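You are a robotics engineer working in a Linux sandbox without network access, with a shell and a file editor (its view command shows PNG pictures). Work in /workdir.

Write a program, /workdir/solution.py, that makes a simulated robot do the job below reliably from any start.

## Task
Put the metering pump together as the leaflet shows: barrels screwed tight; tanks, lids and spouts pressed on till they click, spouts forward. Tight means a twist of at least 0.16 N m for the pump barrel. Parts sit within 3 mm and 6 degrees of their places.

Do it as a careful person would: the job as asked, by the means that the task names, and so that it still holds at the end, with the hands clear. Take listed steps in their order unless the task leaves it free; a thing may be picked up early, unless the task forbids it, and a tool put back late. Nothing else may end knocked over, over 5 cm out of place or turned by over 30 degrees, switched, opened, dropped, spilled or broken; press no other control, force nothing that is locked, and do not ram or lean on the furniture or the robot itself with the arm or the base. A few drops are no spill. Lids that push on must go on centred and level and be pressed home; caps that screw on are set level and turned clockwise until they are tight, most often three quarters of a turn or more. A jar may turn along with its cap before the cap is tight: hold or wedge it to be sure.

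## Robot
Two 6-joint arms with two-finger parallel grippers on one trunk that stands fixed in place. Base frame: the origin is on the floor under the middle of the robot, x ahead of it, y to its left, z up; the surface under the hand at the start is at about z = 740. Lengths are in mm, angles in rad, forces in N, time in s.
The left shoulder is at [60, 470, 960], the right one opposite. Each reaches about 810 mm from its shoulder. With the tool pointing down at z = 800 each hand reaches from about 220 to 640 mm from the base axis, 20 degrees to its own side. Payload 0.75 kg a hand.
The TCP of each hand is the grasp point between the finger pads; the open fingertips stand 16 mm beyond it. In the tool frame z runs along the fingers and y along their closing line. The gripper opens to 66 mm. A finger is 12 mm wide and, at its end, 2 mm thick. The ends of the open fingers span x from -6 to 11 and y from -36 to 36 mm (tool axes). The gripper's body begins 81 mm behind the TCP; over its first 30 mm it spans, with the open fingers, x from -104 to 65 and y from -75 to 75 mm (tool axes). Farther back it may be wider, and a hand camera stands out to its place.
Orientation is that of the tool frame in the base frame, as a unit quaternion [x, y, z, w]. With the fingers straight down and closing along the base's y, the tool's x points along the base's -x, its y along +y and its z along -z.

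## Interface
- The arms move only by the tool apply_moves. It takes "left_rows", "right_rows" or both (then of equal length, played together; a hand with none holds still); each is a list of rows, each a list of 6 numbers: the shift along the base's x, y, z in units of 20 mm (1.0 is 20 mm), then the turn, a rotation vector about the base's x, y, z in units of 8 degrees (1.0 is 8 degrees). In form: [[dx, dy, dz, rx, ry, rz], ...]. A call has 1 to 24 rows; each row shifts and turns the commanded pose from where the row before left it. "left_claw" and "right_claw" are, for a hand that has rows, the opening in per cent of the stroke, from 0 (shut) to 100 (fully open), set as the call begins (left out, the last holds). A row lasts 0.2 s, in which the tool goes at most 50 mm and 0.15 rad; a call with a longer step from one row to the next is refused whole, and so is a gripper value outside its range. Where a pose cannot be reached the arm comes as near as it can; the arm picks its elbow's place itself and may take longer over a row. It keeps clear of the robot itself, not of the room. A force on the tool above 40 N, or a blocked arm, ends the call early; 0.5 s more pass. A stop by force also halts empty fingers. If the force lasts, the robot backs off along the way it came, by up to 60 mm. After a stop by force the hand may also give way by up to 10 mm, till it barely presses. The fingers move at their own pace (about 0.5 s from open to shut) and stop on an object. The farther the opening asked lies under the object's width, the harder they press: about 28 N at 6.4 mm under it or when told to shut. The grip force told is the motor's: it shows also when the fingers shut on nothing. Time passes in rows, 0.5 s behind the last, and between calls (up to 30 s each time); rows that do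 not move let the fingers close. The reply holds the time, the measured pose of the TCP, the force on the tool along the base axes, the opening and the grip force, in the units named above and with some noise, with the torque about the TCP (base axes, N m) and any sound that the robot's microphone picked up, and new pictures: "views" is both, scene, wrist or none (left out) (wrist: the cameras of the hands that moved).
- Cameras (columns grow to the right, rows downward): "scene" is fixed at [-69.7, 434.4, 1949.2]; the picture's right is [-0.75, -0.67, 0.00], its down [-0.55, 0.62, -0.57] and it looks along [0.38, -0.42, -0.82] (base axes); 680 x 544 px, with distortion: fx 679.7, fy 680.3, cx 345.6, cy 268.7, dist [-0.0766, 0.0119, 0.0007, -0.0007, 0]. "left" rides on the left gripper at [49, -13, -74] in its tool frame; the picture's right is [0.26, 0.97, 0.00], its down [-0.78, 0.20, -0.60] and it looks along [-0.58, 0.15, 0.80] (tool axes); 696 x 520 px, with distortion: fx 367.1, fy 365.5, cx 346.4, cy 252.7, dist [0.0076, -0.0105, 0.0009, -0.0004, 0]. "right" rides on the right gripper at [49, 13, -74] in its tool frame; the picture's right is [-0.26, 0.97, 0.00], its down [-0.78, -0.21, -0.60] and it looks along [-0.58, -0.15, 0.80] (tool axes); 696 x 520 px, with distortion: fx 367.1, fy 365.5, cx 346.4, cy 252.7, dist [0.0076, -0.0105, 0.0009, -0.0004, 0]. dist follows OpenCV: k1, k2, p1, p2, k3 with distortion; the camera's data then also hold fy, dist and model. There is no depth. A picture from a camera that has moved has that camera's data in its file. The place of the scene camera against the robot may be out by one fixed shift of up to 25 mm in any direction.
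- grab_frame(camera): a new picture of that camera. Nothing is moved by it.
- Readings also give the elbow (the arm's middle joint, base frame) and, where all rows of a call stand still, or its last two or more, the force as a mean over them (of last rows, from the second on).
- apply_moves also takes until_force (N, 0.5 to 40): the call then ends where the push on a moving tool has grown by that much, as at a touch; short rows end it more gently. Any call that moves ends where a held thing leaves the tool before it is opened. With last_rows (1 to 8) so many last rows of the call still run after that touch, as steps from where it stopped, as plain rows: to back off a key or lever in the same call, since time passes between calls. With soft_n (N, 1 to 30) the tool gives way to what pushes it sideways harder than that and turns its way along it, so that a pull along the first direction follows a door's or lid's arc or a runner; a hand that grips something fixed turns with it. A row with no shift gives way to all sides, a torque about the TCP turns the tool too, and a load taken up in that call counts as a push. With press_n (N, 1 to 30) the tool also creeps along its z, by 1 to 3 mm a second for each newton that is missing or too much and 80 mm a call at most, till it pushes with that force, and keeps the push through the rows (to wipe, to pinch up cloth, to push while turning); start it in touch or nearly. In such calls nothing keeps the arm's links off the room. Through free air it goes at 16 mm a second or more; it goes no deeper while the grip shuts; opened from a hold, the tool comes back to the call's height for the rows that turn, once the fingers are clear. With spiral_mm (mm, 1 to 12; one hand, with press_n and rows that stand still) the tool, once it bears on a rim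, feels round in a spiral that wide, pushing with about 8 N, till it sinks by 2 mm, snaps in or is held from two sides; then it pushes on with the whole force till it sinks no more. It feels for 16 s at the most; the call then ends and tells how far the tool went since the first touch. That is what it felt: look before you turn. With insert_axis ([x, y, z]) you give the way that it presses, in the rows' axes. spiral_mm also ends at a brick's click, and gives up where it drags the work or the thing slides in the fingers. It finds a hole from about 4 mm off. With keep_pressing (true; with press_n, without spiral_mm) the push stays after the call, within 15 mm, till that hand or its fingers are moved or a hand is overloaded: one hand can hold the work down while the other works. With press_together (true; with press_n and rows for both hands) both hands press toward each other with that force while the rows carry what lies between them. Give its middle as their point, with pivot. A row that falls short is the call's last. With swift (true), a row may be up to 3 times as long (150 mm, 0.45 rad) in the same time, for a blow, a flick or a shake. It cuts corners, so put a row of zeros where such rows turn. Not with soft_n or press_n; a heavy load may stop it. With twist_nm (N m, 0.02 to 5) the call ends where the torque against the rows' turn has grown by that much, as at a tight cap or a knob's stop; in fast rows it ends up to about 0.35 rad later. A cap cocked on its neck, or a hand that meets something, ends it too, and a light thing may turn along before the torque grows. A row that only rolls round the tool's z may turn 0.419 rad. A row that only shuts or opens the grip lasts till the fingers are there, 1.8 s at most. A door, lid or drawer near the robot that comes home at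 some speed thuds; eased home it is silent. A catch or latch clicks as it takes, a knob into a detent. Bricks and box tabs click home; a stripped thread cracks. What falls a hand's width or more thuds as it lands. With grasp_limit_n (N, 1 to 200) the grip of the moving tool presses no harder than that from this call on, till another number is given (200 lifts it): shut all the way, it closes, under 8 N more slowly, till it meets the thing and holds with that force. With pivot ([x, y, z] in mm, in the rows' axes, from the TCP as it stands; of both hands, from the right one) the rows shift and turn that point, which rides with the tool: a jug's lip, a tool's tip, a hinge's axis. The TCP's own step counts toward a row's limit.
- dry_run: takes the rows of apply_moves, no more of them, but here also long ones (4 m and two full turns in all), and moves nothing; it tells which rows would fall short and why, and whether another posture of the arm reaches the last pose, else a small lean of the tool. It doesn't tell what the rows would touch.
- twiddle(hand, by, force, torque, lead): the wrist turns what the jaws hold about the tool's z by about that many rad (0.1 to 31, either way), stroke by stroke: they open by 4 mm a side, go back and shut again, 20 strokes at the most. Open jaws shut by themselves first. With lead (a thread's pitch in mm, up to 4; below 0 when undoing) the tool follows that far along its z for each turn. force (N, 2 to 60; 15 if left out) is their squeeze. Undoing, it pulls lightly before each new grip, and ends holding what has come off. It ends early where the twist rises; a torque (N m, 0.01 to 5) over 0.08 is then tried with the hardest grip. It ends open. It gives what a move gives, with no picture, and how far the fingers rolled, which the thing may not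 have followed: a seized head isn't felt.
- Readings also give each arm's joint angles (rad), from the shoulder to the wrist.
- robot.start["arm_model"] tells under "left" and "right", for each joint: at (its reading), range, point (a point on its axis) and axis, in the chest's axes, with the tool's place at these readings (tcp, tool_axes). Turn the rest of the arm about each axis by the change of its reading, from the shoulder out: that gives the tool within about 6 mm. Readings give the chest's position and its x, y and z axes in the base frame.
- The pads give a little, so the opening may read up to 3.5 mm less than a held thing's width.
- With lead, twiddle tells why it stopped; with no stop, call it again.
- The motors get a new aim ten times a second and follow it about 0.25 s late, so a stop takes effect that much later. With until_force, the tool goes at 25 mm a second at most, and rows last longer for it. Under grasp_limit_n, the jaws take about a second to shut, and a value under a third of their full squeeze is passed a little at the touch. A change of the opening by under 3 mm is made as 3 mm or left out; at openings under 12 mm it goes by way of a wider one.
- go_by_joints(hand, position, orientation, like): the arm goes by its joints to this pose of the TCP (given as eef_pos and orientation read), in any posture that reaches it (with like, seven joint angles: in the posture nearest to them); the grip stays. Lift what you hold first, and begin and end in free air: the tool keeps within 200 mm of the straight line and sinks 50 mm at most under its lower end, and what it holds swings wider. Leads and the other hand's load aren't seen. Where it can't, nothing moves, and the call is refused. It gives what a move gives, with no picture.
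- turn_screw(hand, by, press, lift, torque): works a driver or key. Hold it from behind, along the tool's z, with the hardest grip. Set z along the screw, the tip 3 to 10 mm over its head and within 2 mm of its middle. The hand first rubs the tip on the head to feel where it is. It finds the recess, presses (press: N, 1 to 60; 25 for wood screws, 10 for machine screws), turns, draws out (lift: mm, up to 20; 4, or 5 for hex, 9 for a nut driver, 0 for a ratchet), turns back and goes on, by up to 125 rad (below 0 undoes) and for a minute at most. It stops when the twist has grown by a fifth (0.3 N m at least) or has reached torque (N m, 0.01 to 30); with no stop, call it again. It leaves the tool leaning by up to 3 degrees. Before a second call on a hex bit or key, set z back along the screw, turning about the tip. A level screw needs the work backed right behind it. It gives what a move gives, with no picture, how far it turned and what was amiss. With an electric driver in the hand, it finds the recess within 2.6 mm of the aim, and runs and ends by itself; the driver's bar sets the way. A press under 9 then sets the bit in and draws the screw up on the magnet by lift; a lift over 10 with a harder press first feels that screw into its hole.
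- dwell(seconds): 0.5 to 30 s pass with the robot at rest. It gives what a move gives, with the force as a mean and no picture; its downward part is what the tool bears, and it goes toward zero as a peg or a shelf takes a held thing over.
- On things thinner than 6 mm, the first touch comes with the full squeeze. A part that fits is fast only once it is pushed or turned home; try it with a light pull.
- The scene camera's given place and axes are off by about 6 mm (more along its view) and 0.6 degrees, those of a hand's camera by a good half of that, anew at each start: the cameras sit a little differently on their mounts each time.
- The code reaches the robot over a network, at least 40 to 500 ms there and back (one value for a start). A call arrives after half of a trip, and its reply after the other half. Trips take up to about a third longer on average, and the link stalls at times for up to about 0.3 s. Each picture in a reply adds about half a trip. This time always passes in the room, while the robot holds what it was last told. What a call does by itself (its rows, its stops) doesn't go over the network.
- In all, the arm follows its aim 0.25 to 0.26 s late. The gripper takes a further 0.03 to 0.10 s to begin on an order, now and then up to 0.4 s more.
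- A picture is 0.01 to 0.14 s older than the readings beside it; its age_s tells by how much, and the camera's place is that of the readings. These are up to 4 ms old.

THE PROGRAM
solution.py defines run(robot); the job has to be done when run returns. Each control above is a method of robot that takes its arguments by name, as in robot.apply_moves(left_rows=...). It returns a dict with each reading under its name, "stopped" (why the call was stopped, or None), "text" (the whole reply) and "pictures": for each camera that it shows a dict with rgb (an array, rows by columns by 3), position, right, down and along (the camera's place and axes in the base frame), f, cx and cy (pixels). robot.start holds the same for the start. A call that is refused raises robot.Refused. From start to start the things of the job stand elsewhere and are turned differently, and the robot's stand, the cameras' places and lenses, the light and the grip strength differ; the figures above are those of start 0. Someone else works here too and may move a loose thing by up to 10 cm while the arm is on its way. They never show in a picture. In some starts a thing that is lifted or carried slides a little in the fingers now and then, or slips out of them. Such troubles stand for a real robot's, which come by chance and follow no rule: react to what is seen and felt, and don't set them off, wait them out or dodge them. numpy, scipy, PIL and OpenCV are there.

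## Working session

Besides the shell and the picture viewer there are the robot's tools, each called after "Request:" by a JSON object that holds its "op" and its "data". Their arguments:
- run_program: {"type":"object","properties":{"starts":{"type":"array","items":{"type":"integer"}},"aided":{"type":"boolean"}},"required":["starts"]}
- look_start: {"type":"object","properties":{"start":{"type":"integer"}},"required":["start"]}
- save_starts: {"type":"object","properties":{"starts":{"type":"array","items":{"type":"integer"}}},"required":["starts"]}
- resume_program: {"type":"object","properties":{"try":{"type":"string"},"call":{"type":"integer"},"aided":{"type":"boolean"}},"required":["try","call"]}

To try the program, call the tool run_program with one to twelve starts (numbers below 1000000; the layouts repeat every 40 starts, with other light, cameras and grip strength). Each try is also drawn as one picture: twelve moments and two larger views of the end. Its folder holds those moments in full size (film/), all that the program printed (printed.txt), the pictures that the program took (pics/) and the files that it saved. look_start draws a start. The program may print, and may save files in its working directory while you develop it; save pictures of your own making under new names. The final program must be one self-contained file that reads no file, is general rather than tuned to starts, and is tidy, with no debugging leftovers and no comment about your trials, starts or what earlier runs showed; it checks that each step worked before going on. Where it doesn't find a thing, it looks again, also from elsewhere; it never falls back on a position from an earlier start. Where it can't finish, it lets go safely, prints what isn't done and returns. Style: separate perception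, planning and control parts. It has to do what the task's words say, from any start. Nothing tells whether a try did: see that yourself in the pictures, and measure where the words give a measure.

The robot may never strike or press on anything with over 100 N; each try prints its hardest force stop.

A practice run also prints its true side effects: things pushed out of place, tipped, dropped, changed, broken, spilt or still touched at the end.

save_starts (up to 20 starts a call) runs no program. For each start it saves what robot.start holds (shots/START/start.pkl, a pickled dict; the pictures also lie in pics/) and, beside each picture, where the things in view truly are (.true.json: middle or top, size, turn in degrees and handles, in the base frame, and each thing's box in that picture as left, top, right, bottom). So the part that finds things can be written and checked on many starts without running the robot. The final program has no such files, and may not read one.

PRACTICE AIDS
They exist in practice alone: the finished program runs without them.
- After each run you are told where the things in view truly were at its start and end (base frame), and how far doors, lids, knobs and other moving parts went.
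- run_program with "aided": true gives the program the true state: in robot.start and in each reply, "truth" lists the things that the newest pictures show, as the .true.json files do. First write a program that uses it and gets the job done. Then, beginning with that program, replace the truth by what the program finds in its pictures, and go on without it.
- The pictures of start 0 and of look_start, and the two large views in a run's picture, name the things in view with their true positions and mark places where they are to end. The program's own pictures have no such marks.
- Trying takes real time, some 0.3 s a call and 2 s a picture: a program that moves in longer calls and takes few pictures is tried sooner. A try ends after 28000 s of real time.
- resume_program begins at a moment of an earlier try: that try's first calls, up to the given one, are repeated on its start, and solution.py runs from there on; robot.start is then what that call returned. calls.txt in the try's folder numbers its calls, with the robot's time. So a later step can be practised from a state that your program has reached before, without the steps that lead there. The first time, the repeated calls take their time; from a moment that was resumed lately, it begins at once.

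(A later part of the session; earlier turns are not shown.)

```bash
cd /workdir/runs; grep -n "=====\|TROUBLE" 027_start8/log.txt | cut -c1-230 | head -60
```

```text
31:[53] ===== blue barrel 1 8.4 [('left', 60, 32.5, [140, 196, 0]), ('left', 60, 32.5, [-85, 160, 0]), ('left', 40, 32.5, [-85, 160, 0]), ('left', 40, 32.5, [-18, 45, 30])]
52:[80] ===== blue barrel 1 1.6 [('left', 40, 32.5, [-81, 153, 0]), ('left', 40, 32.5, [-18, 45, 30])]
175:[256] ===== red barrel -1 3.2 [('right', 45, 28.5, [186, -253, 0]), ('right', 45, 28.5, [-17, -44, 29])]
283:[436] ===== resin tank None 0.0 [('left', 10, 56, [-41, 202, 0]), ('left', 10, 56, [-85, 224, 0])]
302:[462] ===== strainer 1 6.2 [('right', 10, 12, [71, -351, 0]), ('right', 10, 12, [-117, 0, 0]), ('left', 55, 12, [-117, 0, 0]), ('left', 55, 12, [52, 46, 29])]
328:[494] ===== strainer 1 4.1 [('left', 55, 12, [-116, 0, 0]), ('left', 55, 12, [52, 46, 29])]
411:[578] TROUBLE a place is out of the left arm's reach
425:[595] ===== strainer 1 5.0 [('left', 55, 12, [-116, -33, 0]), ('left', 55, 12, [51, 45, 29])]
444:[620] ===== strainer 1 4.8 [('left', 55, 12, [-116, 94, 0]), ('left', 55, 12, [51, 45, 29])]
530:[701] TROUBLE a place is out of the left arm's reach
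541:[715] ===== strainer 1 6.9 [('left', 55, 12, [-116, 95, 1]), ('left', 55, 12, [51, 45, 30])]
597:[772] ===== strainer -1 2.2 [('right', 35, 12, [1, -190, 0]), ('right', 35, 12, [51, -44, 29])]
685:[858] ===== resin tank 1 3.8 [('left', 50, 56, [-84, 224, 0]), ('left', 50, 56, [52, 44, 29])]
692:[866] TROUBLE the resin tank is no longer where it was
695:[875] ===== resin tank 1 3.7 [('left', 50, 56, [-64, 144, 0]), ('left', 50, 56, [52, 44, 29])]
742:[923] ===== hardener tank -1 0.9 [('right', 35, 44, [23, -259, 0]), ('right', 35, 44, [52, -45, 29])]
786:[970] ===== blue lid 1 4.2 [('left', 50, 57.6, [19, 296, 0]), ('left', 50, 57.6, [51, 44, 118])]
826:[1012] ===== red lid -1 1.7 [('right', 35, 45.6, [-4, -335, 0]), ('right', 35, 45.6, [52, -45, 119])]
866:[1056] ===== blue piston 1 1.3 [('right', 35, 12, [-64, -199, 0]), ('right', 35, 12, [-17, 44, 40])]
910:[1103] ===== red piston -1 0.5 [('right', 20, 12, [-64, -259, 0]), ('right', 20, 12, [-17, -44, 40])]
955:[1152] ===== yoke 0 3.6 [('left', 50, 34, [148, 393, -1]), ('left', 50, 34, [-17, 0, 114])]
1000:[1197] ===== spout -1 4.7 [('left', 42, 20, [26, 366, 0]), ('left', 42, 20, [-68, -20, 30])]
1040:[1238] TROUBLE a place is out of the left arm's reach
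1042:[1238] TROUBLE a place is out of the left arm's reach
1044:[1238] TROUBLE a place is out of the left arm's reach
1046:[1238] TROUBLE a place is out of the left arm's reach
1048:[1238] TROUBLE a place is out of the left arm's reach
1050:[1238] TROUBLE a place is out of the left arm's reach
1052:[1238] TROUBLE a place is out of the left arm's reach
1054:[1238] TROUBLE a place is out of the left arm's reach
1056:[1238] TROUBLE a place is out of the left arm's reach
1058:[1238] TROUBLE a place is out of the left arm's reach
1060:[1238] TROUBLE a place is out of the left arm's reach
1062:[1238] TROUBLE a place is out of the left arm's reach
1064:[1238] TROUBLE a place is out of the left arm's reach
1066:[1238] TROUBLE a place is out of the left arm's reach
1068:[1238] TROUBLE a place is out of the left arm's reach
1070:[1238] TROUBLE a place is out of the left arm's reach
1072:[1238] TROUBLE a place is out of the left arm's reach
1074:[1238] TROUBLE a place is out of the left arm's reach
1076:[1238] TROUBLE a place is out of the left arm's reach
1078:[1238] TROUBLE a place is out of the left arm's reach
1080:[1238] TROUBLE a place is out of the left arm's reach
1082:[1238] TROUBLE a place is out of the left arm's reach
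1084:[1238] TROUBLE a place is out of the left arm's reach
```

```bash
cd /workdir/runs; sed -n '328,445p;1000,1044p' 027_start8/log.txt | cut -c1-200
```

```text
[494] ===== strainer 1 4.1 [('left', 55, 12, [-116, 0, 0]), ('left', 55, 12, [52, 46, 29])]
      t=825 real=1069 cpu=72
[499]       TRUTH strainer [-117, 0, 17] foot 0.0 tilt 0 yaw -50
[499]    refit strainer 0.67 0.76 53 True [ 0.12 -0.6   0.08  0.05  0.34  0.01]
[502]    refit strainer 0.72 0.76 68 True [ 0.93 -0.55  0.1  -0.06  0.03 -0.  ]
[505]    reached [-0.28 -1.05 -0.64  0.09 -0.18  0.05]
[507]    shut 10.7 12 28.2 [-0.09 -1.13 -0.42  0.13 -0.28  0.02]
[508]    standing 0.67 42 [-1.47 -0.3   0.81  0.05 -0.38 -0.  ]
[510]       TRUTH strainer [-116, 0, 41] foot 24.0 tilt 1 yaw -52
[510]    held 0.74 48 [-0.33  0.1   0.06  0.17  0.31 -0.  ] | moved 0.77 53 [-1.17 -0.02  0.17  0.03  1.08  0.01]
[510]   -->  1 [52.22 46.15 29.86] 3.4
[510]    aside [-12.56  21.62  35.7 ]
[513]       TRUTH strainer [41, 68, 81] foot 64.0 tilt 1 yaw -112
[513]    held 0.7 42 [-0.07  0.23 -0.13  0.11 -0.05 -0.  ] | moved 0.74 44 [ 0.29 -0.3  -0.16 -0.92 -0.71 -0.01]
[513]    base 0.93 211 [-0.47 -0.61  0.    0.04  0.04 -0.07]
[516]       TRUTH strainer [1, -191, 17] foot 0.0 tilt 0 yaw -168; strainer [54, 43, 71] foot 54.0 tilt 1 yaw -112
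[516]    held 0.7 43 [-0.14  0.39 -0.14  0.41  0.03 -0.  ] | moved 0.76 51 [-0.86  1.39  0.01  1.32  0.71  0.  ]
[516]    base 0.92 203 [-0.21  0.01  0.    0.01 -0.    0.04]
[518]     settle [ 1.28  1.17 -0.51] [ 0.13 -0.12 -0.  ]
[519]     settle [ 0.44 -0.63  1.2 ] [-0.14 -0.31 -0.1 ]
[520]     settle [-0.5   0.44 -4.41] [0.08 0.13 0.05]
[521]     settle [-0.72  0.97 -2.93] [ 0.23 -0.2  -0.11]
[522]     settle [ 0.16 -0.1   1.46] [ 0.11 -0.18  0.16]
[523]     lower 12.7 [-0.47 -0.77 11.83] [-15.5   9.2   4.9] 
[524]     lower 10.7 [-0.12 -1.1  11.87] [-14.7   8.1   5.1] 
[525]     lower 8.7 [-0.11 -1.54 12.08] [-4.1  2.3  4.9] 
[526]     lower 6.7 [-0.01 -1.73 11.94] [-11.7   7.2   7.3] 
[527]       TRUTH strainer [53, 42, 58] foot 40.0 tilt 4 yaw -113
[527]    held 0.72 37 [-0.08  0.11 -0.46  0.51  0.25  0.  ] | moved 0.76 43 [-0.21  0.32 -0.49  1.11  0.62 -0.  ]
[527]    base 0.91 215 [-0.02 -0.03  0.02 -0.04  0.02 -0.03]
[527]    standing 0.66 33 [ 1.46 -2.02 -0.57 -0.25 -0.24  0.  ]
[527]    missed [ 1.51 -4.13 11.11]
[530]     settle [ 2.62 -0.63  4.93] [-0.18 -0.32  0.02]
[531]     settle [-0.77 -0.41  1.99] [-0.21 -0.21  0.2 ]
[532]     settle [ 1.01  0.65 -0.28] [-0.1  -0.06  0.02]
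[533]     settle [ 0.55  0.88 -0.77] [ 0.25 -0.3   0.07]
[534]     settle [ 0.44 -0.03  1.26] [ 0.03 -0.3   0.23]
[535]     settle [-0.01  0.72 -1.07] [ 0.11 -0.21 -0.01]
[536]     settle [1.19 0.84 0.45] [-0.08 -0.29  0.26]
[537]     settle [-0.61 -0.28 -1.2 ] [ 0.12 -0.02 -0.01]
[538]     lower 10.0 [-0.26 -0.68 11.54] [-10.5   6.    3.7] 
[539]     lower 8.0 [-0.33 -0.6   9.8 ] [-8.9  6.3  5.5] 
[540]     lower 6.0 [ 0.15 -0.75  9.57] [-12.7   8.8   5.7] 
[541]     lower 4.0 [ 0.47 -1.24  9.88] [-7.   4.6  6.2] 
[542]       TRUTH strainer [52, 45, 57] foot 39.0 tilt 5 yaw -113
[542]    held 0.69 32 [ 0.15 -0.32  0.08 -0.82 -0.52 -0.  ] | moved 0.79 39 [ 1.12 -1.79  0.04 -3.21 -1.95 -0.  ]
[542]    base 0.9 219 [-0.11 -0.06 -0.19 -0.03  0.04 -0.04]
[542]    standing 0.69 32 [-1.08  1.46  0.44  0.03 -0.06  0.  ]
[542]    missed [-0.34  0.01 10.56]
[545]     settle [ 0.16 -1.31  2.28] [ 0.04 -0.14 -0.13]
[546]     settle [ 0.93  0.8  -1.24] [-0.09 -0.25 -0.02]
[547]     settle [ 0.13  0.19 -1.05] [-0.06 -0.35 -0.03]
[548]     lower 10.1 [ 1.07 -0.97 11.7 ] [-16.8  10.1   4.8] 
[549]     lower 8.1 [ 0.88 -1.37 11.72] [-5.7  4.1  4.5] 
[550]     lower 6.1 [ 1.09 -1.66 11.6 ] [-7.   5.8  5.2] 
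[551]     lower 4.1 [ 1.55 -1.97 11.64] [-13.7   8.9   7.9] 
[552]    held 0.71 35 [-0.1   0.1  -0.03  0.22  0.26 -0.  ] | moved 0.86 42 [ 1.52 -2.4   0.3  -5.93 -3.46  0.02]
[554]       TRUTH strainer [52, 43, 73] foot 55.0 tilt 3 yaw -113
[554]    held 0.7 43 [ 0.08 -0.23 -0.   -0.46 -0.1   0.  ] | moved 0.77 47 [ 1.06 -1.61  0.14 -4.04 -2.44  0.04]
[554]    base 0.9 196 [ 0.29 -0.2   0.33  0.   -0.02  0.03]
[554]    missed [-0.88 -1.5  26.58]
[557]     settle [2.82 0.59 5.87] [-0.09 -0.57  0.03]
[558]     settle [-0.45 -0.23  1.59] [-0.17 -0.54  0.15]
[559]     settle [-0.33 -1.48  1.94] [-0.31 -0.67  0.22]
[560]     settle [ 0.58 -0.6  -1.2 ] [-0.24 -0.47  0.1 ]
[561]     settle [0.09 0.26 0.03] [-0.41 -0.46  0.27]
[562]     lower 11.2 [-0.91  1.03 10.79] [-14.1   8.7   4.5] 
[563]     lower 9.2 [-1.02  0.66 10.59] [-8.9  5.8  5.1] 
[564]     lower 7.2 [-0.75  0.56 10.5 ] [-15.1  10.5   7.6] 
[565]    held 0.64 31 [-0.18  0.1  -0.11  0.49  0.46  0.  ] | moved 0.81 39 [ 1.99 -3.2   0.42 -7.89 -4.59  0.02]
[567]       TRUTH strainer [50, 46, 71] foot 53.0 tilt 5 yaw -114
[567]    held 0.64 39 [ 0.54 -1.04  0.03 -2.23 -1.15  0.01] | moved 0.74 46 [ 1.11 -1.84  0.15 -4.28 -2.5   0.02]
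[567]    base 0.92 212 [-0.12  0.12 -0.18  0.    0.02  0.  ]
[567]    missed [-2.48  0.52 24.27]
[570]     settle [ 1.   -1.02  3.02] [-0.27 -0.52 -0.16]
[571]     settle [-0.69 -0.03 -2.3 ] [-0.16 -0.23 -0.02]
[572]     settle [ 0.47 -0.35  0.19] [-0.16 -0.26 -0.06]
[573]     settle [1.72 0.41 1.49] [-0.22 -0.59 -0.17]
[574]     settle [-0.32  0.3  -0.91] [-0.13 -0.3  -0.05]
[575]     settle [-0.16 -0.43 -1.88] [-0.03 -0.22  0.02]
[576]     settle [-0.17 -0.03 -1.61] [-0.06 -0.32  0.06]
[577]     lower 9.6 [ 0.64  0.11 11.32] [-12.1   7.4   5.1] 
[578]     lower 7.6 [ 1.28 -0.48 11.47] [ 5.9 -1.3  2.4] 
[578] TROUBLE a place is out of the left arm's reach
      t=955 real=1199 cpu=76
[580]       TRUTH strainer [51, 44, 69] foot 52.0 tilt 4 yaw -114
[580]    held 0.63 39 [ 0.64 -1.24  0.06 -2.78 -1.48  0.01] | moved 0.78 47 [ 1.07 -1.85  0.33 -5.55 -3.23  0.03]
[582]       TRUTH strainer [1, -191, 17] foot 0.0 tilt 0 yaw -168; strainer [52, 44, 89] foot 72.0 tilt 4 yaw -114
[582]    held 0.61 37 [ 0.76 -1.47  0.03 -3.26 -1.67  0.01] | moved 0.77 45 [ 1.9  -3.21  0.31 -8.57 -4.91  0.03]
[582]   -->  None [-117.  -32.    0.] 8.9
[585]       TRUTH strainer [-117, -31, 48] foot 30.0 tilt 4 yaw -69
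[585]    held 0.78 46 [-0.78  0.1  -0.03  0.28  1.74 -0.  ] | moved 0.84 49 [-1.3   0.21  0.08  0.48  2.61 -0.  ]
[588]     lower 6.0 [ 0.16 -1.29  1.12] [ 2.6 -5.6  0.5] 
[589]     lower 4.0 [ 0.17 -1.1   0.89] [-1.9  4.2  3.5] 
[590]     lower 2.0 [ 0.21 -1.32  0.85] [-3.   6.1  4.2] 
[591]     lower 0.0 [ 0.22 -1.38  0.87] [-4.5  9.4  5.7] 
[592]     lower -2.0 [ 0.34 -1.47  0.89] [-6.6 13.1  7.5] 
[595] ===== strainer 1 5.0 [('left', 55, 12, [-116, -33, 0]), ('left', 55, 12, [51, 45, 29])]
      t=982 real=1229 cpu=81
[598]       TRUTH strainer [-116, -34, 17] foot 0.0 tilt 0 yaw -69
[598]    refit strainer 0.64 0.73 52 True [ 0.14  0.15  0.05  0.01  0.34 -0.02]
[598]    refit strainer 0.6 0.77 34 True [ 0.26 -0.62  0.08  0.04 -0.01 -0.  ]
[598]    refit blue piston 0.0 0.0 0 False [0. 0. 0. 0. 0. 0.]
[601]    refit strainer 0.72 0.76 68 True [ 0.18  0.38 -0.2   0.15 -0.47  0.08]
[604]    reached [ 0.83  0.04 -1.3   0.02 -0.15 -0.31]
[606]    shut 10.7 12 28.0 [ 1.3  -1.17 -0.82 -0.1  -0.02 -0.33]
[607]    standing 0.68 42 [-0.23  0.24  0.12  0.96 -0.19  0.02]
[609]       TRUTH strainer [-116, -32, 40] foot 23.0 tilt 1 yaw -69
[609]    held 0.76 47 [-0.27 -0.02  0.02  0.14  0.3   0.01] | moved 0.78 47 [-0.28 -0.02  0.04  0.09  0.07 -0.03]
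[609]   -->  None [-117.   96.    0.] 9.1
[611]       TRUTH strainer [-115, 96, 51] foot 34.0 tilt 1 yaw -24
[611]    held 0.76 54 [-0.65 -0.56  0.07 -0.86  1.07 -0.01] | moved 0.79 56 [-0.99 -0.81  0.11 -1.08  1.33 -0.01]
[614]     lower 3.8 [ 0.37 -1.16  4.27] [-1.8  1.8  2.8] 
[615]     lower 1.8 [ 0.04 -0.52  0.78] [-8.1 13.3  4.6] 
[616]     lower -0.2 [ 0.52 -0.89  0.7 ] [-9.  14.5  6.3] 
[617]     lower -2.2 [ 0.6  -0.95  0.69] [-6.1 10.9  6.6] 
[620] ===== strainer 1 4.8 [('left', 55, 12, [-116, 94, 0]), ('left', 55, 12, [51, 45, 29])]
      t=1024 real=1276 cpu=88
[1197] ===== spout -1 4.7 [('left', 42, 20, [26, 366, 0]), ('left', 42, 20, [-68, -20, 30])]
      t=1929 real=2227 cpu=136
[1200]    refit spout 0.56 0.69 39 True [ 1.05 -0.42  0.03 -0.13  0.04  0.43]
[1200]    refit spout 0.55 0.73 74 True [ 0.9   0.06  0.17 -0.03  0.02 -0.03]
[1203]    refit spout 0.73 0.83 92 True [ 1.18  0.53  0.09 -0.25  0.03  0.4 ]
[1206]    reached [-0.9   0.9   0.96  0.4   0.03 -0.14]
[1208]    shut 18.5 20 28.0 [-0.81 -0.16  0.83  0.09  0.13 -0.01]
[1209]    standing 0.67 76 [ 0.26 -0.49 -0.15 -0.38 -0.21  0.13]
[1211]       TRUTH spout [8, 376, 57] foot 22.0 tilt 1 yaw -120
[1211]    held 0.72 78 [ 0.02 -0.03 -0.01 -0.04  0.04  0.03] | moved 0.73 79 [ 0.02 -0.03 -0.01 -0.04  0.04  0.02]
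[1211]   -->  -1 [-68.09 -20.56  30.01] 3.1
[1211]    aside [ 0.  0. 35.]
[1214]       TRUTH spout [-87, -21, 104] foot 69.0 tilt 0 yaw -90
[1214]    held 0.6 70 [ 0.06  0.   -0.23 -0.02  0.53  0.09] | moved 0.6 71 [ 0.12 -0.   -0.32  0.04  1.02  0.18]
[1214]    base 0.95 184 [-0.09  0.5  -0.38 -0.03  0.01 -0.  ]
[1217]       TRUTH spout [-88, -21, 86] foot 51.0 tilt 0 yaw -90
[1217]    held 0.62 71 [-0.03 -0.   -0.1   0.01  0.12 -0.12] | moved 0.62 72 [-0.02 -0.   -0.13  0.02  0.26 -0.09]
[1217]    base 0.94 155 [-0.02 -0.37 -0.2  -0.03 -0.01  0.02]
[1219]     settle [-2.54 -0.92 -1.09] [-0.18 -0.17 -0.26]
[1220]     settle [ 0.21  0.91 -2.78] [-0.02 -0.06 -0.4 ]
[1221]     settle [-0.03  1.03 -2.64] [ 0.36  0.   -0.14]
[1222]     settle [-0.52  1.9  -1.87] [ 0.44  0.28 -0.12]
[1223]     settle [ 0.48  1.16 -2.18] [0.61 0.37 0.14]
[1224]     settle [ 0.45  0.78 -2.47] [ 0.46  0.18 -0.27]
[1225]     settle [ 0.44  0.76 -0.4 ] [ 0.59  0.43 -0.27]
[1226]     settle [ 0.12 -0.7  -0.13] [ 0.39  0.1  -0.31]
[1227]     lower 10.4 [ 0.15 -0.21 10.35] [ 1.1 -0.9  2.7] 
[1228]     lower 8.4 [ 0.38 -0.32 10.26] [-1.7 -1.3  5.4] 
[1229]     lower 6.4 [ 0.5  -0.32 10.28] [-2.3  1.8  8.3] 
[1230]       TRUTH spout [-89, -21, 75] foot 39.0 tilt 0 yaw -91
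[1230]    held 0.63 71 [ 0.15 -0.16 -0.06 -0.57 -0.41 -0.28] | moved 0.63 71 [ 0.15 -0.16 -0.06 -0.56 -0.41 -0.29]
[1230]    base 0.81 127 [ 0.35  0.05  0.06  0.03 -0.02 -0.02]
[1230]    standing 0.62 70 [ 0.03 -0.02 -0.03 -0.04  0.04  0.03]
[1230]    missed [ 0.46 -0.62 10.2 ]
[1233]     settle [-0.83  0.52 -4.31] [ 0.24  0.29 -0.37]
[1234]     settle [-0.61  0.39 -6.11] [ 0.42  0.28 -0.3 ]
[1235]     settle [0.5  0.67 1.61] [ 0.31  0.31 -0.01]
[1236]     settle [-1.11 -1.14 -0.84] [ 0.34  0.12 -0.5 ]
[1237]     settle [ 0.22 -0.41  3.29] [ 0.12  0.12 -0.1 ]
[1238]     settle [-0.01 -0.26 -0.34] [0.41 0.29 0.15]
[1238] TROUBLE a place is out of the left arm's reach
      t=2010 real=2309 cpu=140
[1238] TROUBLE a place is out of the left arm's reach
      t=2010 real=2309 cpu=140
[1238] TROUBLE a place is out of the left arm's reach
```

```bash
cd /workdir/runs; n=$(grep -n "===== spout" 027_start15/log.txt | head -1 | cut -d: -f1); tail -n +$n 027_start15/log.txt | cut -c1-210 | grep -v "settle\|lower" 
```

```text
[696] ===== spout -1 2.2 [('left', 35, 20, [118, 223, 0]), ('left', 35, 20, [-67, -20, 29])]
      t=1210 real=1577 cpu=104
[699]    refit spout 0.57 0.68 74 True [-0.11 -0.55  0.   -0.1   0.08  0.07]
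[702]    refit spout 0.62 0.77 108 True [ 0.04 -0.06 -0.02 -0.2  -0.03  0.19]
[705]    reached [ 2.18 -0.19  1.48 -0.11 -0.13 -0.11]
[709]    shut 18.9 20 32.9 [-0.1   0.09  0.1  -0.34 -0.81  0.08]
[710]    standing 0.58 52 [ 0.    0.33 -0.13  0.45  0.73 -3.97]
[711] TROUBLE the left arm was stopped (stopped in row 7 (left hand): the held thing left the tool; the commanded pose is now the measured one)
      t=1236 real=1601 cpu=105
[711] TROUBLE the spout slipped out of the fingers
      t=1236 real=1601 cpu=105
[714]       TRUTH spout [154, 254, 7] foot -7.0 tilt 90 yaw 120
[720]   found spout 0.57
[720] ===== spout -1 2.4 [('left', 35, 20, [-71, 386, 0]), ('left', 35, 20, [-67, -20, 29])]
      t=1258 real=1628 cpu=117
[723]    refit spout 0.56 0.65 70 True [ 0.25  0.48 -0.12 -0.2  -0.21 -0.87]
[726]    refit spout 0.81 0.93 103 True [ 0.95  0.67 -0.46 -0.45 -0.3  -1.03]
[729]    reached [ 1.2  -0.36  1.13 -0.1  -0.1  -0.23]
[731]    shut 18.9 20 33.1 [ 2.07 -1.18  1.45 -0.29 -0.05  0.23]
[732]       TRUTH spout [-66, 407, 36] foot 1.0 tilt 1 yaw 174
[732]    standing 0.47 42 [-0.36 -0.85  0.4  -0.41  0.95 -0.81]
[734]       TRUTH spout [-68, 407, 60] foot 24.0 tilt 1 yaw 174
[734]    held 0.58 51 [-0.01  0.09  0.04 -0.04  0.01  0.14] | moved 0.59 51 [-0.01  0.13  0.04  0.12 -0.    0.07]
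[734]   -->  -1 [-67.64 -20.58  29.83] 1.0
[734]    aside [ 0.  0. 35.]
[738]       TRUTH spout [-87, -20, 101] foot 66.0 tilt 0 yaw -88
[738]    held 0.63 53 [ 0.11  0.04 -0.36  0.08  0.4   1.47] | moved 0.63 53 [ 0.26  0.06 -0.51  0.1   0.7   1.41]
[738]    base 0.89 202 [ 0.2   0.27 -0.37 -0.03 -0.05 -0.01]
[741]       TRUTH spout [-90, -22, 85] foot 50.0 tilt 0 yaw -90
[741]    held 0.55 47 [-0.1   0.03 -0.09  0.2   0.1   0.75] | moved 0.51 51 [-1.69  0.17 -0.2   0.42  7.81  0.54]
[741]    base 0.84 162 [ 0.23 -0.22  0.16 -0.08  0.   -0.01]
[755]       TRUTH spout [-89, -22, 75] foot 40.0 tilt 0 yaw -89
[755]    held 0.55 46 [ 0.01  0.09 -0.19  0.63  0.19  0.33] | moved 0.56 47 [-0.45  0.06  0.25  0.61 -0.12 -0.09]
[755]    base 0.74 131 [-0.14 -0.06 -0.19 -0.02 -0.01  0.  ]
[755]    standing 0.67 52 [ 0.21 -0.   -0.23 -0.32  0.44  1.22]
[755]    missed [ 0.12 -0.89 10.1 ]
[773]     press 4 [0.91 0.14 1.37] [-6.64 12.18 11.77] 
[774]     press 8 [0.99 0.16 1.34] [-6.87 11.69 14.72] 
[775]     press 12 [ 1.13 -0.01  1.28] [-3.35  1.97 16.73] 
[776]     press 16 [0.8  0.46 0.21] [-2.39 -0.54 20.57] snap
[780]       TRUTH spout [-89, -21, 65] foot 30.0 tilt 0 yaw -90; spout [154, 254, 7] foot -7.0 tilt 90 yaw 120
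[780]    refit spout 0.94 0.97 68 True [ 0.14 -0.32  0.56 -0.47 -0.13  0.81]
[783]    refit spout 0.71 0.78 78 True [ 0.04 -0.54  0.61 -1.22 -0.83  0.94]
[783] ===== spout 1 22.9 [('left', 110, 20, [134, 217, 9]), ('left', 110, 20, [20, 349, 9]), ('left', 50, 20, [20, 349, 9]), ('left', 50, 20, [171, 192, 0]), ('left', 35, 20, [171, 192, 0]), ('left', 35, 20, [-
      t=1371 real=1750 cpu=133
[785]    refit spout 0.65 0.7 73 True [-0.02 -0.05 -0.05 -0.01  0.12 -0.01]
[788]    refit spout 0.73 0.8 92 False [ 0.01  0.24 -0.22  0.31  0.52 -0.64]
[791]    reached [ 1.75 -0.91  0.8  -0.37 -0.33  0.05]
[795]    shut 18.9 20 32.8 [-0.63 -0.24  0.17  0.28 -0.01 -0.07]
[796]    standing 0.75 47 [ 0.12  0.08 -0.02 -0.27 -0.01 -0.08]
[798]       TRUTH spout [154, 255, 30] foot 16.0 tilt 90 yaw 120
[798]    held 0.98 43 [-0.09 -0.04  0.26 -0.27  0.44 -0.09] | moved 0.98 44 [-0.06  0.03 -0.03  0.19 -0.34 -0.17]
[798]   -->  None [ 20.48 349.2    9.6 ] 22.2
[801]       TRUTH spout [41, 314, 38] foot 23.0 tilt 90 yaw 1
[801]    held 0.81 57 [ 0.03  0.11  0.13  0.41  0.   -0.02] | moved 0.79 57 [ 0.12 -0.16 -0.61 -1.53 -0.   -0.23]
[811] ===== spout 1 11.1 [('left', 50, 20, [18, 349, 9]), ('left', 50, 20, [171, 192, 0]), ('left', 35, 20, [171, 192, 0]), ('left', 35, 20, [-67, 20, 29])]
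      t=1440 real=1824 cpu=152
[814]       TRUTH spout [40, 315, 7] foot -7.0 tilt 90 yaw -1
[814]    refit spout 0.28 0.41 107 True [-0.29 -0.13 -0.07  0.09  0.01  1.34]
[817]    refit spout 0.44 0.54 111 False [-0.32 -0.49 -0.31 -0.04  0.01 -0.07]
[820]    reached [-0.19  1.22 -0.43  0.25  0.03  0.1 ]
[822]    shut 18.9 20 33.3 [ 0.18  1.63 -0.63  0.34 -0.05 -0.08]
[823]    standing 0.61 56 [ 0.02  0.38  0.12 -0.69  0.05 -0.14]
[825]       TRUTH spout [41, 315, 30] foot 15.0 tilt 90 yaw -1
[825]    held 0.52 48 [ 0.05 -0.02 -0.3  -1.07 -0.   -0.21] | moved 0.54 51 [ 0.1  -0.03 -0.71 -2.42  0.03 -0.38]
[825]   -->  None [171. 192.   0.] 9.7
[828]       TRUTH spout [193, 190, 66] foot 31.0 tilt 2 yaw 82
[828]    held 0.41 36 [-0.03 -0.31  0.09 -1.29  0.2   0.01] | moved 0.46 40 [ 0.02 -0.74  0.87 -7.59 -0.38  0.11]
[838] ===== spout 1 2.4 [('left', 35, 20, [173, 189, 0]), ('left', 35, 20, [-67, 20, 29])]
      t=1494 real=1878 cpu=160
[841]       TRUTH spout [195, 186, 35] foot 0.0 tilt 0 yaw 82
[841]    refit spout 0.34 0.47 61 True [-0.49 -0.09 -0.11  0.07 -0.08 -3.25]
[844]    refit spout 0.58 0.7 66 True [-0.22  0.09 -0.26 -0.04 -0.08 -4.07]
[847]    reached [ 0.54  0.48  0.22  0.02 -0.03  0.01]
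[849]    shut 18.9 20 33.8 [ 1.14  0.98  0.3   0.16  0.17 -0.05]
[850]    standing 0.5 52 [ 0.48 -0.08 -0.26  0.35  0.1   1.52]
[852]       TRUTH spout [194, 189, 57] foot 21.0 tilt 1 yaw 81
[852]    held 0.45 49 [-0.1   0.02  0.06  0.06  0.05  0.22] | moved 0.44 49 [-0.31  0.06  0.13  0.21  0.69  0.13]
[852]   -->  1 [-67.36  20.5   29.5 ] 1.4
[852]    aside [ 0.  0. 35.]
[854]       TRUTH spout [-89, -21, 65] foot 30.0 tilt 0 yaw -90; spout [-54, 21, 110] foot 64.0 tilt 25 yaw 85
[854]    held 0.22 24 [ 0.22  0.04  1.41 -0.05 -0.76  0.64] | moved 0.43 25 [  6.56  -1.5    1.79  -7.44 -25.5   -0.23]
[856]       TRUTH spout [-54, 22, 128] foot 82.0 tilt 25 yaw 86
[856]    held 0.26 28 [ 0.85  0.05  2.85 -0.44 -2.2   0.06] | moved 0.34 30 [  4.9   -1.46   1.94  -4.78 -16.01   0.15]
[856]    base 0.94 172 [-0.27 -0.23 -0.34 -0.08  0.04  0.01]
[859]       TRUTH spout [-56, 22, 85] foot 40.0 tilt 23 yaw 85
[859]    held 0.26 24 [ 0.91 -0.01  0.61 -0.22 -2.71  0.33] | moved 0.44 25 [  6.57  -1.63   1.14  -6.61 -22.89   0.18]
[861]       TRUTH spout [-55, 20, 102] foot 58.0 tilt 23 yaw 85
[861]    held 0.19 20 [ 0.42  0.13  0.74 -0.33 -1.48  0.47] | moved 0.5 32 [  6.88  -1.74   1.1   -6.58 -24.44   0.02]
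[861] TROUBLE the spout has slid in the fingers
      t=1534 real=1919 cpu=164
[862]    held 0.53 33 [-0.17  0.12  0.04  0.41  0.85 -0.08] | moved 0.52 32 [-0.11  0.12  0.02  0.44  0.61 -0.07]
[862]   -->  None [-69. 192.   0.] 5.1
[864]       TRUTH spout [-59, 214, 65] foot 28.0 tilt 4 yaw 149
[864]    held 0.37 32 [-0.75 -0.66 -1.37 -1.75  1.69 -0.33] | moved 0.41 38 [-1.15 -1.36 -0.39 -3.75  2.96  0.14]
[873] ===== spout 1 2.2 [('right', 35, 20, [-70, 192, 0]), ('right', 35, 20, [-67, 20, 29])]
      t=1558 real=1950 cpu=169
[879]       TRUTH spout [-60, 210, 35] foot 0.0 tilt 0 yaw 149
[879]    refit spout 0.24 0.37 80 True [-0.05 -0.11  0.03 -0.09  0.07 -0.59]
[882]    refit spout 0.33 0.5 127 True [-0.16  0.33  0.38  0.06  0.04 -3.17]
[884]    reached [ 1.17 -0.04 -0.09  0.06 -0.14 -0.32]
[886]    shut 18.2 20 32.5 [ 1.01  0.02 -0.32  0.17  0.17 -0.33]
[887]    standing 0.31 25 [ 0.1  -0.04  0.02 -0.1   0.04  0.17]
[889]       TRUTH spout [-60, 208, 57] foot 21.0 tilt 1 yaw 149
[889]    held 0.42 39 [-0.08 -0.13 -0.03 -0.3   0.28  0.01] | moved 0.42 41 [-0.58 -0.5   0.36 -0.69  0.74 -0.02]
[889]   -->  1 [-67.58  20.24  29.68] 1.5
[889]    aside [ 0.  0. 35.]
[891]       TRUTH piston [-19, 46, 87] foot 41.0 tilt 3 yaw 162; piston [-19, -44, 87] foot 41.0 tilt 2 yaw 104; yoke [-22, 1, 135] foot 113.0 tilt 7 yaw -90; spout [-89, -21, 65] foot 30.0 tilt 0 yaw -90; spou
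[891]    held 0.37 37 [ 0.59  0.06  0.61 -0.15 -1.66  0.01] | moved 0.37 39 [  2.03  -0.5    0.67  -2.25 -10.68  -0.03]
[891]    base 0.68 158 [-0.24  0.9  -0.26  0.12  0.01 -0.03]
[894]       TRUTH spout [-63, 22, 85] foot 41.0 tilt 20 yaw 93
[894]    held 0.2 20 [ 0.36 -0.39  2.06 -0.16 -1.52  0.06] | moved 0.38 39 [  4.33  -0.99   1.32  -3.79 -15.04   0.3 ]
[896]       TRUTH spout [-64, 24, 103] foot 59.0 tilt 20 yaw 92
[896]    held 0.22 22 [ 0.01 -0.38  2.15  0.2  -0.64  0.02] | moved 0.36 36 [  5.16  -1.32   1.1   -5.15 -19.19   0.18]
[896] TROUBLE the spout has slid in the fingers
      t=1605 real=2001 cpu=172
[897]    held 0.4 41 [-0.03 -0.06  0.05  0.76 -0.86  0.12] | moved 0.31 32 [ 0.86 -0.51 -0.18 -1.81 -5.78 -0.22]
[897]   -->  None [ 171. -192.    0.] 6.0
[900]       TRUTH spout [193, -190, 71] foot 36.0 tilt 1 yaw 94
[900]    held 0.4 25 [-0.42  0.12  0.38  0.33  1.   -0.02] | moved 0.49 29 [-1.69  0.53  0.72  2.82 10.56 -0.51]
[917] ===== spout 1 3.6 [('right', 35, 20, [179, -188, -2]), ('right', 35, 20, [-67, 21, 29])]
      t=1638 real=2045 cpu=178
[920]       TRUTH spout [198, -186, 35] foot 0.0 tilt 0 yaw 96
[920]    refit spout 0.17 0.28 72 True [-0.6  -0.24  0.03 -0.11  0.06  0.24]
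[923]    refit spout 0.54 0.66 60 True [ 0.22  0.14  0.42 -0.39  0.05 -1.28]
[926]    reached [ 0.4   0.67 -0.01  0.04  0.06 -0.27]
[928]    shut 18.2 20 32.9 [ 2.31  1.01  0.6   0.05 -0.45  0.13]
[929]       TRUTH spout [200, -184, 36] foot 1.0 tilt 0 yaw 96
[929]    standing 0.23 15 [-0.1  -0.12 -0.53  0.06 -0.14  0.2 ]
[931]       TRUTH spout [198, -186, 57] foot 22.0 tilt 1 yaw 96
[931]    held 0.32 28 [-0.12  0.09  2.18  0.24  0.35  0.  ] | moved 0.33 30 [-0.56  0.24  2.48  0.29  0.57 -0.  ]
[931]   -->  1 [-67.83  21.08  29.79] 2.3
[931]    aside [ 0.  0. 35.]
[934]       TRUTH yoke [-22, 0, 135] foot 114.0 tilt 4 yaw -90; spout [-89, -21, 65] foot 30.0 tilt 0 yaw -90; spout [-48, 27, 111] foot 71.0 tilt 9 yaw 97
[934]    held 0.43 43 [ 0.88  0.01  2.74 -0.13 -2.61  0.01] | moved 0.43 43 [ 0.41  0.17  2.96  0.31 -1.38 -0.01]
[934]    base 0.71 158 [ 0.07 -0.11 -0.34  0.07 -0.02  0.09]
[937]       TRUTH spout [-47, 26, 106] foot 62.0 tilt 21 yaw 95
[937]    held 0.12 11 [ 0.23 -0.1  -0.07  0.01 -0.91  0.03] | moved 0.32 31 [  7.    -2.19   3.24  -8.36 -26.63  -0.77]
[939]       TRUTH spout [-61, 24, 102] foot 58.0 tilt 20 yaw 95
[939]    held 0.09 9 [ 0.12 -0.06  2.39  0.07 -0.56 -0.01] | moved 0.32 33 [  7.36  -2.09   3.02  -7.19 -25.39  -0.16]
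[939] TROUBLE the spout has slid in the fingers
      t=1675 real=2098 cpu=182
[940]    held 0.36 36 [-0.41  0.14  0.38 -0.15  0.2   0.45] | moved 0.36 35 [-0.88  0.48  0.06  2.14  6.68  0.15]
[940]   -->  None [ 171. -192.    0.] 8.1
[943]       TRUTH spout [192, -193, 63] foot 26.0 tilt 4 yaw 96
[943]    held 0.39 28 [-0.99  0.61  1.58  1.06  2.95 -0.08] | moved 0.44 27 [-1.22  0.64  1.    2.34  7.96 -0.18]
[954] ===== spout 1 5.4 [('right', 35, 20, [171, -191, -1]), ('right', 35, 20, [-67, 20, 29])]
      t=1704 real=2137 cpu=191
[957]       TRUTH spout [191, -190, 35] foot 0.0 tilt 0 yaw 97
[957]    refit spout 0.18 0.3 76 True [ 0.11 -0.66  0.04  0.03  0.04  1.24]
[960]    refit spout 0.51 0.64 63 True [ 0.56 -0.18  0.17  0.01 -0.14 -1.43]
[963]    reached [ 0.07  1.51 -0.7   0.06 -0.15 -0.1 ]
[965]    shut 18.2 20 33.2 [ 0.22  1.56 -1.01  0.27  0.05 -0.19]
[966]       TRUTH spout [193, -188, 35] foot 0.0 tilt 0 yaw 96
[966]    standing 0.21 14 [-0.34  0.2  -0.48 -0.28  0.2   0.56]
[968]       TRUTH spout [191, -190, 56] foot 21.0 tilt 1 yaw 96
[968]    held 0.35 31 [-0.18 -0.06  1.36 -0.    0.37  0.  ] | moved 0.36 32 [-0.5   0.08  1.63 -0.05  0.33  0.  ]
[968]   -->  1 [-67.8   20.89  29.66] 4.5
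[968]    aside [ 0.  0. 35.]
[971]       TRUTH spout [-89, -21, 65] foot 30.0 tilt 0 yaw -90; spout [-47, 25, 110] foot 70.0 tilt 10 yaw 96
[971]    held 0.34 34 [ 0.56 -0.05  2.05 -0.36 -1.61 -0.01] | moved 0.43 41 [ 0.75 -0.09  2.54 -1.19 -6.06 -0.07]
[973]       TRUTH spout [-48, 25, 123] foot 84.0 tilt 10 yaw 96
[973]    held 0.39 39 [ 0.8  -0.18  1.98 -0.03 -2.96 -0.  ] | moved 0.47 45 [ 0.74 -0.08  2.69 -1.48 -6.83 -0.08]
[973]    base 0.71 158 [-0.17 -0.26  0.18  0.08  0.05 -0.1 ]
[976]       TRUTH yoke [-23, 1, 135] foot 113.0 tilt 9 yaw -89; spout [-49, 24, 104] foot 59.0 tilt 25 yaw 94
[976]    held 0.19 20 [ 0.06 -0.02 -0.29  0.08 -0.1   0.02] | moved 0.38 37 [  6.39  -1.77   3.51  -8.15 -24.55  -0.39]
[978]       TRUTH spout [-61, 25, 105] foot 59.0 tilt 28 yaw 94
[978]    held 0.14 15 [-0.1   0.24 -0.85 -0.69  1.16  0.06] | moved 0.39 36 [  7.99  -2.18   3.32  -7.04 -26.39   0.17]
[978] TROUBLE the spout has slid in the fingers
      t=1748 real=2191 cpu=196
[979]    held 0.41 37 [ 0.09 -0.02 -0.06 -0.02 -0.1  -0.01] | moved 0.4 36 [-0.56  0.27  0.34  0.63  1.2   0.02]
[979]   -->  None [ 171. -192.    0.] 9.8
[982]       TRUTH spout [177, -178, 67] foot 31.0 tilt 2 yaw 155
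[982]    held 0.42 28 [-0.14 -0.13  0.14  0.14  0.33 -0.02] | moved 0.44 29 [-0.11 -0.13  0.1   0.11  0.29 -0.03]
[992] ===== spout 1 7.2 [('right', 35, 20, [171, -190, -1]), ('right', 35, 20, [-69, 192, 0]), ('left', 35, 20, [-69, 192, 0]), ('left', 35, 20, [-67, 20, 30])]
      t=1777 real=2229 cpu=208
[995]       TRUTH spout [180, -173, 35] foot 0.0 tilt 0 yaw 155
[995]    refit spout 0.26 0.38 68 True [-0.09 -0.41  0.04 -0.05 -0.09 -2.58]
[998]    refit spout 0.46 0.55 67 True [-0.82  0.31  0.22  0.06  0.17  3.27]
[1001]    reached [ 1.55 -0.21  1.19  0.12  0.03 -0.04]
[1003]    shut 18.9 20 32.5 [1.33 0.18 0.9  0.14 0.07 0.  ]
[1004]    standing 0.32 21 [0.66 1.14 0.83 0.33 0.11 4.96]
[1006]       TRUTH spout [178, -172, 57] foot 22.0 tilt 1 yaw 155
[1006]    held 0.45 36 [-0.32 -0.11 -0.95 -0.32  0.15  0.65] | moved 0.47 37 [-0.38 -0.21 -0.73  0.51 -0.15  0.55]
[1006]   -->  None [-69. 192.   0.] 6.1
[1009]       TRUTH spout [-50, 200, 68] foot 32.0 tilt 1 yaw 116
[1009]    held 0.44 39 [-0.29  0.1  -1.13 -0.28  0.41  0.07] | moved 0.44 40 [-0.7  -0.13 -0.85 -0.59  0.91  0.05]
[1018] ===== spout 1 3.4 [('left', 35, 20, [-67, 193, 0]), ('left', 35, 20, [-67, 20, 30])]
      t=1830 real=2282 cpu=215
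[1024]       TRUTH spout [-89, -21, 65] foot 30.0 tilt 0 yaw -90; spout [-49, 202, 35] foot 0.0 tilt 0 yaw 116
[1024]    refit spout 0.32 0.47 75 True [ 0.02 -1.31  0.03 -0.03 -0.03 -1.73]
[1027]    refit spout 0.51 0.64 97 True [ 0.13 -0.87  0.07  0.12 -0.01 -3.49]
[1030]    reached [-1.54  0.89  0.42 -0.11  0.16 -0.06]
[1032]    shut 18.6 20 33.3 [-0.72  1.25  0.24 -0.07 -0.09 -0.04]
[1033]    standing 0.35 35 [ 0.22  0.24  0.12  0.19  0.15 -0.74]
[1035]       TRUTH spout [-48, 205, 58] foot 23.0 tilt 0 yaw 116
[1035]    held 0.46 44 [-0.36 -0.15  0.11 -0.51  1.3   0.01] | moved 0.46 44 [-0.2  -0.1  -0.06 -0.54  1.42 -0.05]
[1035]   -->  1 [-67.91  20.73  30.27] 2.2
[1035]    aside [ 0.  0. 35.]
[1037]       TRUTH piston [-19, 45, 87] foot 41.0 tilt 1 yaw 165; spout [-47, 21, 110] foot 70.0 tilt 9 yaw 91
[1037]    held 0.42 45 [ 0.15 -0.17  0.57 -0.77 -0.68 -0.09] | moved 0.42 45 [ 0.06 -0.13  0.64 -0.74 -0.85 -0.16]
[1037]    base 0.94 183 [ 0.53 -0.35 -0.17 -0.1  -0.    0.12]
[1040]       TRUTH spout [-49, 20, 104] foot 59.0 tilt 24 yaw 89
[1040]    held 0.17 15 [ 0.52  0.13  1.82 -0.82 -1.89 -0.63] | moved 0.46 33 [  3.76  -1.03   3.02  -3.85 -13.33   0.01]
[1042]       TRUTH spout [-62, 24, 98] foot 53.0 tilt 25 yaw 89
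[1042]    held 0.25 26 [ 0.64  0.09  1.9  -0.87 -2.1   0.24] | moved 0.48 31 [  6.47  -1.54   2.51  -4.93 -23.42   0.28]
[1042] TROUBLE the spout has slid in the fingers
      t=1878 real=2346 cpu=219
[1043]    held 0.44 27 [ 0.03 -0.   -0.06  0.08  0.16 -0.12] | moved 0.44 27 [ 0.19 -0.01 -0.16  0.22  0.18 -0.43]
[1043]   -->  None [171. 288.   0.] 7.9
[1046]       TRUTH spout [188, 299, 70] foot 34.0 tilt 2 yaw 119
[1046]    held 0.34 17 [ 0.08  0.15 -0.3   0.28  0.2   0.14] | moved 0.4 21 [-0.01  0.1  -0.88 -0.98  4.28  0.06]
[1055] ===== spout 1 5.2 [('left', 35, 20, [171, 288, -1]), ('left', 35, 20, [-67, 20, 29])]
      t=1904 real=2386 cpu=229
[1058]       TRUTH spout [189, 299, 35] foot 0.0 tilt 0 yaw 119
[1058]    refit spout 0.28 0.41 73 True [-1.12 -0.01 -0.03  0.06 -0.04 -0.54]
[1061]    refit spout 0.51 0.62 57 True [-0.65  0.3   0.02 -0.17 -0.14 -1.59]
[1064]    reached [-0.62  0.81  0.78 -0.04 -0.06 -0.32]
[1066]    shut 18.6 20 32.9 [-0.11  0.2   0.49 -0.4  -0.   -0.01]
[1067]    standing 0.26 21 [ 1.23  0.52  0.81 -0.73 -0.29 -0.48]
[1069]       TRUTH spout [189, 301, 57] foot 22.0 tilt 1 yaw 119
[1069]    held 0.35 30 [-0.06 -0.13 -1.37 -0.33  0.19  0.  ] | moved 0.37 31 [-0.66 -0.3  -0.93 -0.47  0.46 -0.03]
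[1069]   -->  1 [-67.44  20.33  29.79] 4.4
[1069]    aside [ 0.  0. 35.]
[1071]       TRUTH spout [-89, -21, 65] foot 30.0 tilt 0 yaw -90; spout [-49, 20, 110] foot 70.0 tilt 10 yaw 92
[1071]    held 0.4 41 [-0.41 -0.11 -0.18 -0.21  1.41 -0.37] | moved 0.48 42 [  3.04  -0.84  -1.37  -1.83 -10.01  -0.57]
[1071]    base 0.95 183 [ 0.05  0.4  -0.23 -0.04  0.01  0.02]
[1074]       TRUTH spout [-63, 25, 81] foot 36.0 tilt 24 yaw 91
[1074]    held 0.26 23 [ 0.64  0.12  1.64 -1.23 -1.98  0.12] | moved 0.49 37 [  3.63  -0.98   1.28  -3.22 -12.84   0.11]
[1076]       TRUTH spout [-64, 23, 98] foot 53.0 tilt 23 yaw 91
[1076]    held 0.28 23 [ 1.15  0.24  1.26 -0.89 -2.85  0.01] | moved 0.39 29 [  2.83  -0.71   1.68  -2.84 -11.57  -0.05]
[1076] TROUBLE the spout has slid in the fingers
      t=1943 real=2443 cpu=233
[1077]    held 0.39 29 [ 0.06 -0.08  0.01 -0.17 -0.32  0.12] | moved 0.4 30 [ 0.19 -0.09 -0.26 -0.09  0.86 -0.07]
[1077]   -->  1 [-67.39  20.68  29.77] 9.4
[1077]    aside [ 0.  0. 35.]
[1079]       TRUTH yoke [-19, 1, 135] foot 114.0 tilt 6 yaw -90; spout [-53, 24, 107] foot 65.0 tilt 14 yaw 91
[1079]    held 0.36 26 [ 0.47 -0.02  0.22 -0.82 -1.58 -0.09] | moved 0.46 28 [ 2.74 -0.93 -1.34 -2.18 -8.47 -0.49]
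[1079]    base 0.74 148 [ 0.04 -0.2  -0.29 -0.1   0.   -0.04]
[1082]       TRUTH spout [-57, 25, 84] foot 39.0 tilt 23 yaw 92
[1082]    held 0.34 24 [ 0.87 -0.17  2.4  -1.31 -2.56 -0.22] | moved 0.36 17 [  5.56  -1.45  -0.45  -5.05 -21.15  -0.12]
[1082]    base 0.59 100 [ 0.1   0.09 -0.26  0.   -0.02  0.02]
[1098]     press 4 [0.91 0.71 3.14] [-4.11  4.87 11.22] 
[1099]     press 8 [1.01 0.64 3.03] [ 0.44 -3.82 14.  ] 
[1100]     press 12 [1.76 0.18 2.15] [ 4.34 -9.91 15.91] snap
[1104]       TRUTH spout [-47, 23, 65] foot 30.0 tilt 0 yaw 96
[1104]    refit spout 0.59 0.66 65 True [-0.43 -0.33  0.86  0.31  0.07  0.01]
[1107]       TRUTH spout [-89, -21, 65] foot 30.0 tilt 0 yaw -90
[1107]    refit spout 0.49 0.55 74 True [-0.06 -0.58  0.34  0.47  0.39  1.3 ]
[1114]    refit blue lid 0.97 1.0 53 True [-0.07 -0.4  -0.09  0.2   0.34 -0.  ]
[1114]    refit red lid 0.99 1.0 43 True [ 0.05 -0.4  -0.68  0.33  0.44 -0.01]
[1114]    refit yoke 0.65 0.76 303 True [ 0.14  0.53  0.37 -0.15 -1.3  -0.1 ]
[1114]    refit spout 0.71 0.78 64 True [ 0.09 -0.53  0.42 -0.12 -0.03 -0.3 ]
[1114]    refit spout 0.47 0.52 34 False [ 0.22 -0.66  0.38 -0.27 -0.11 -3.07]
[1115] END t=2019 real=2563 cpu=243 rss=329
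```

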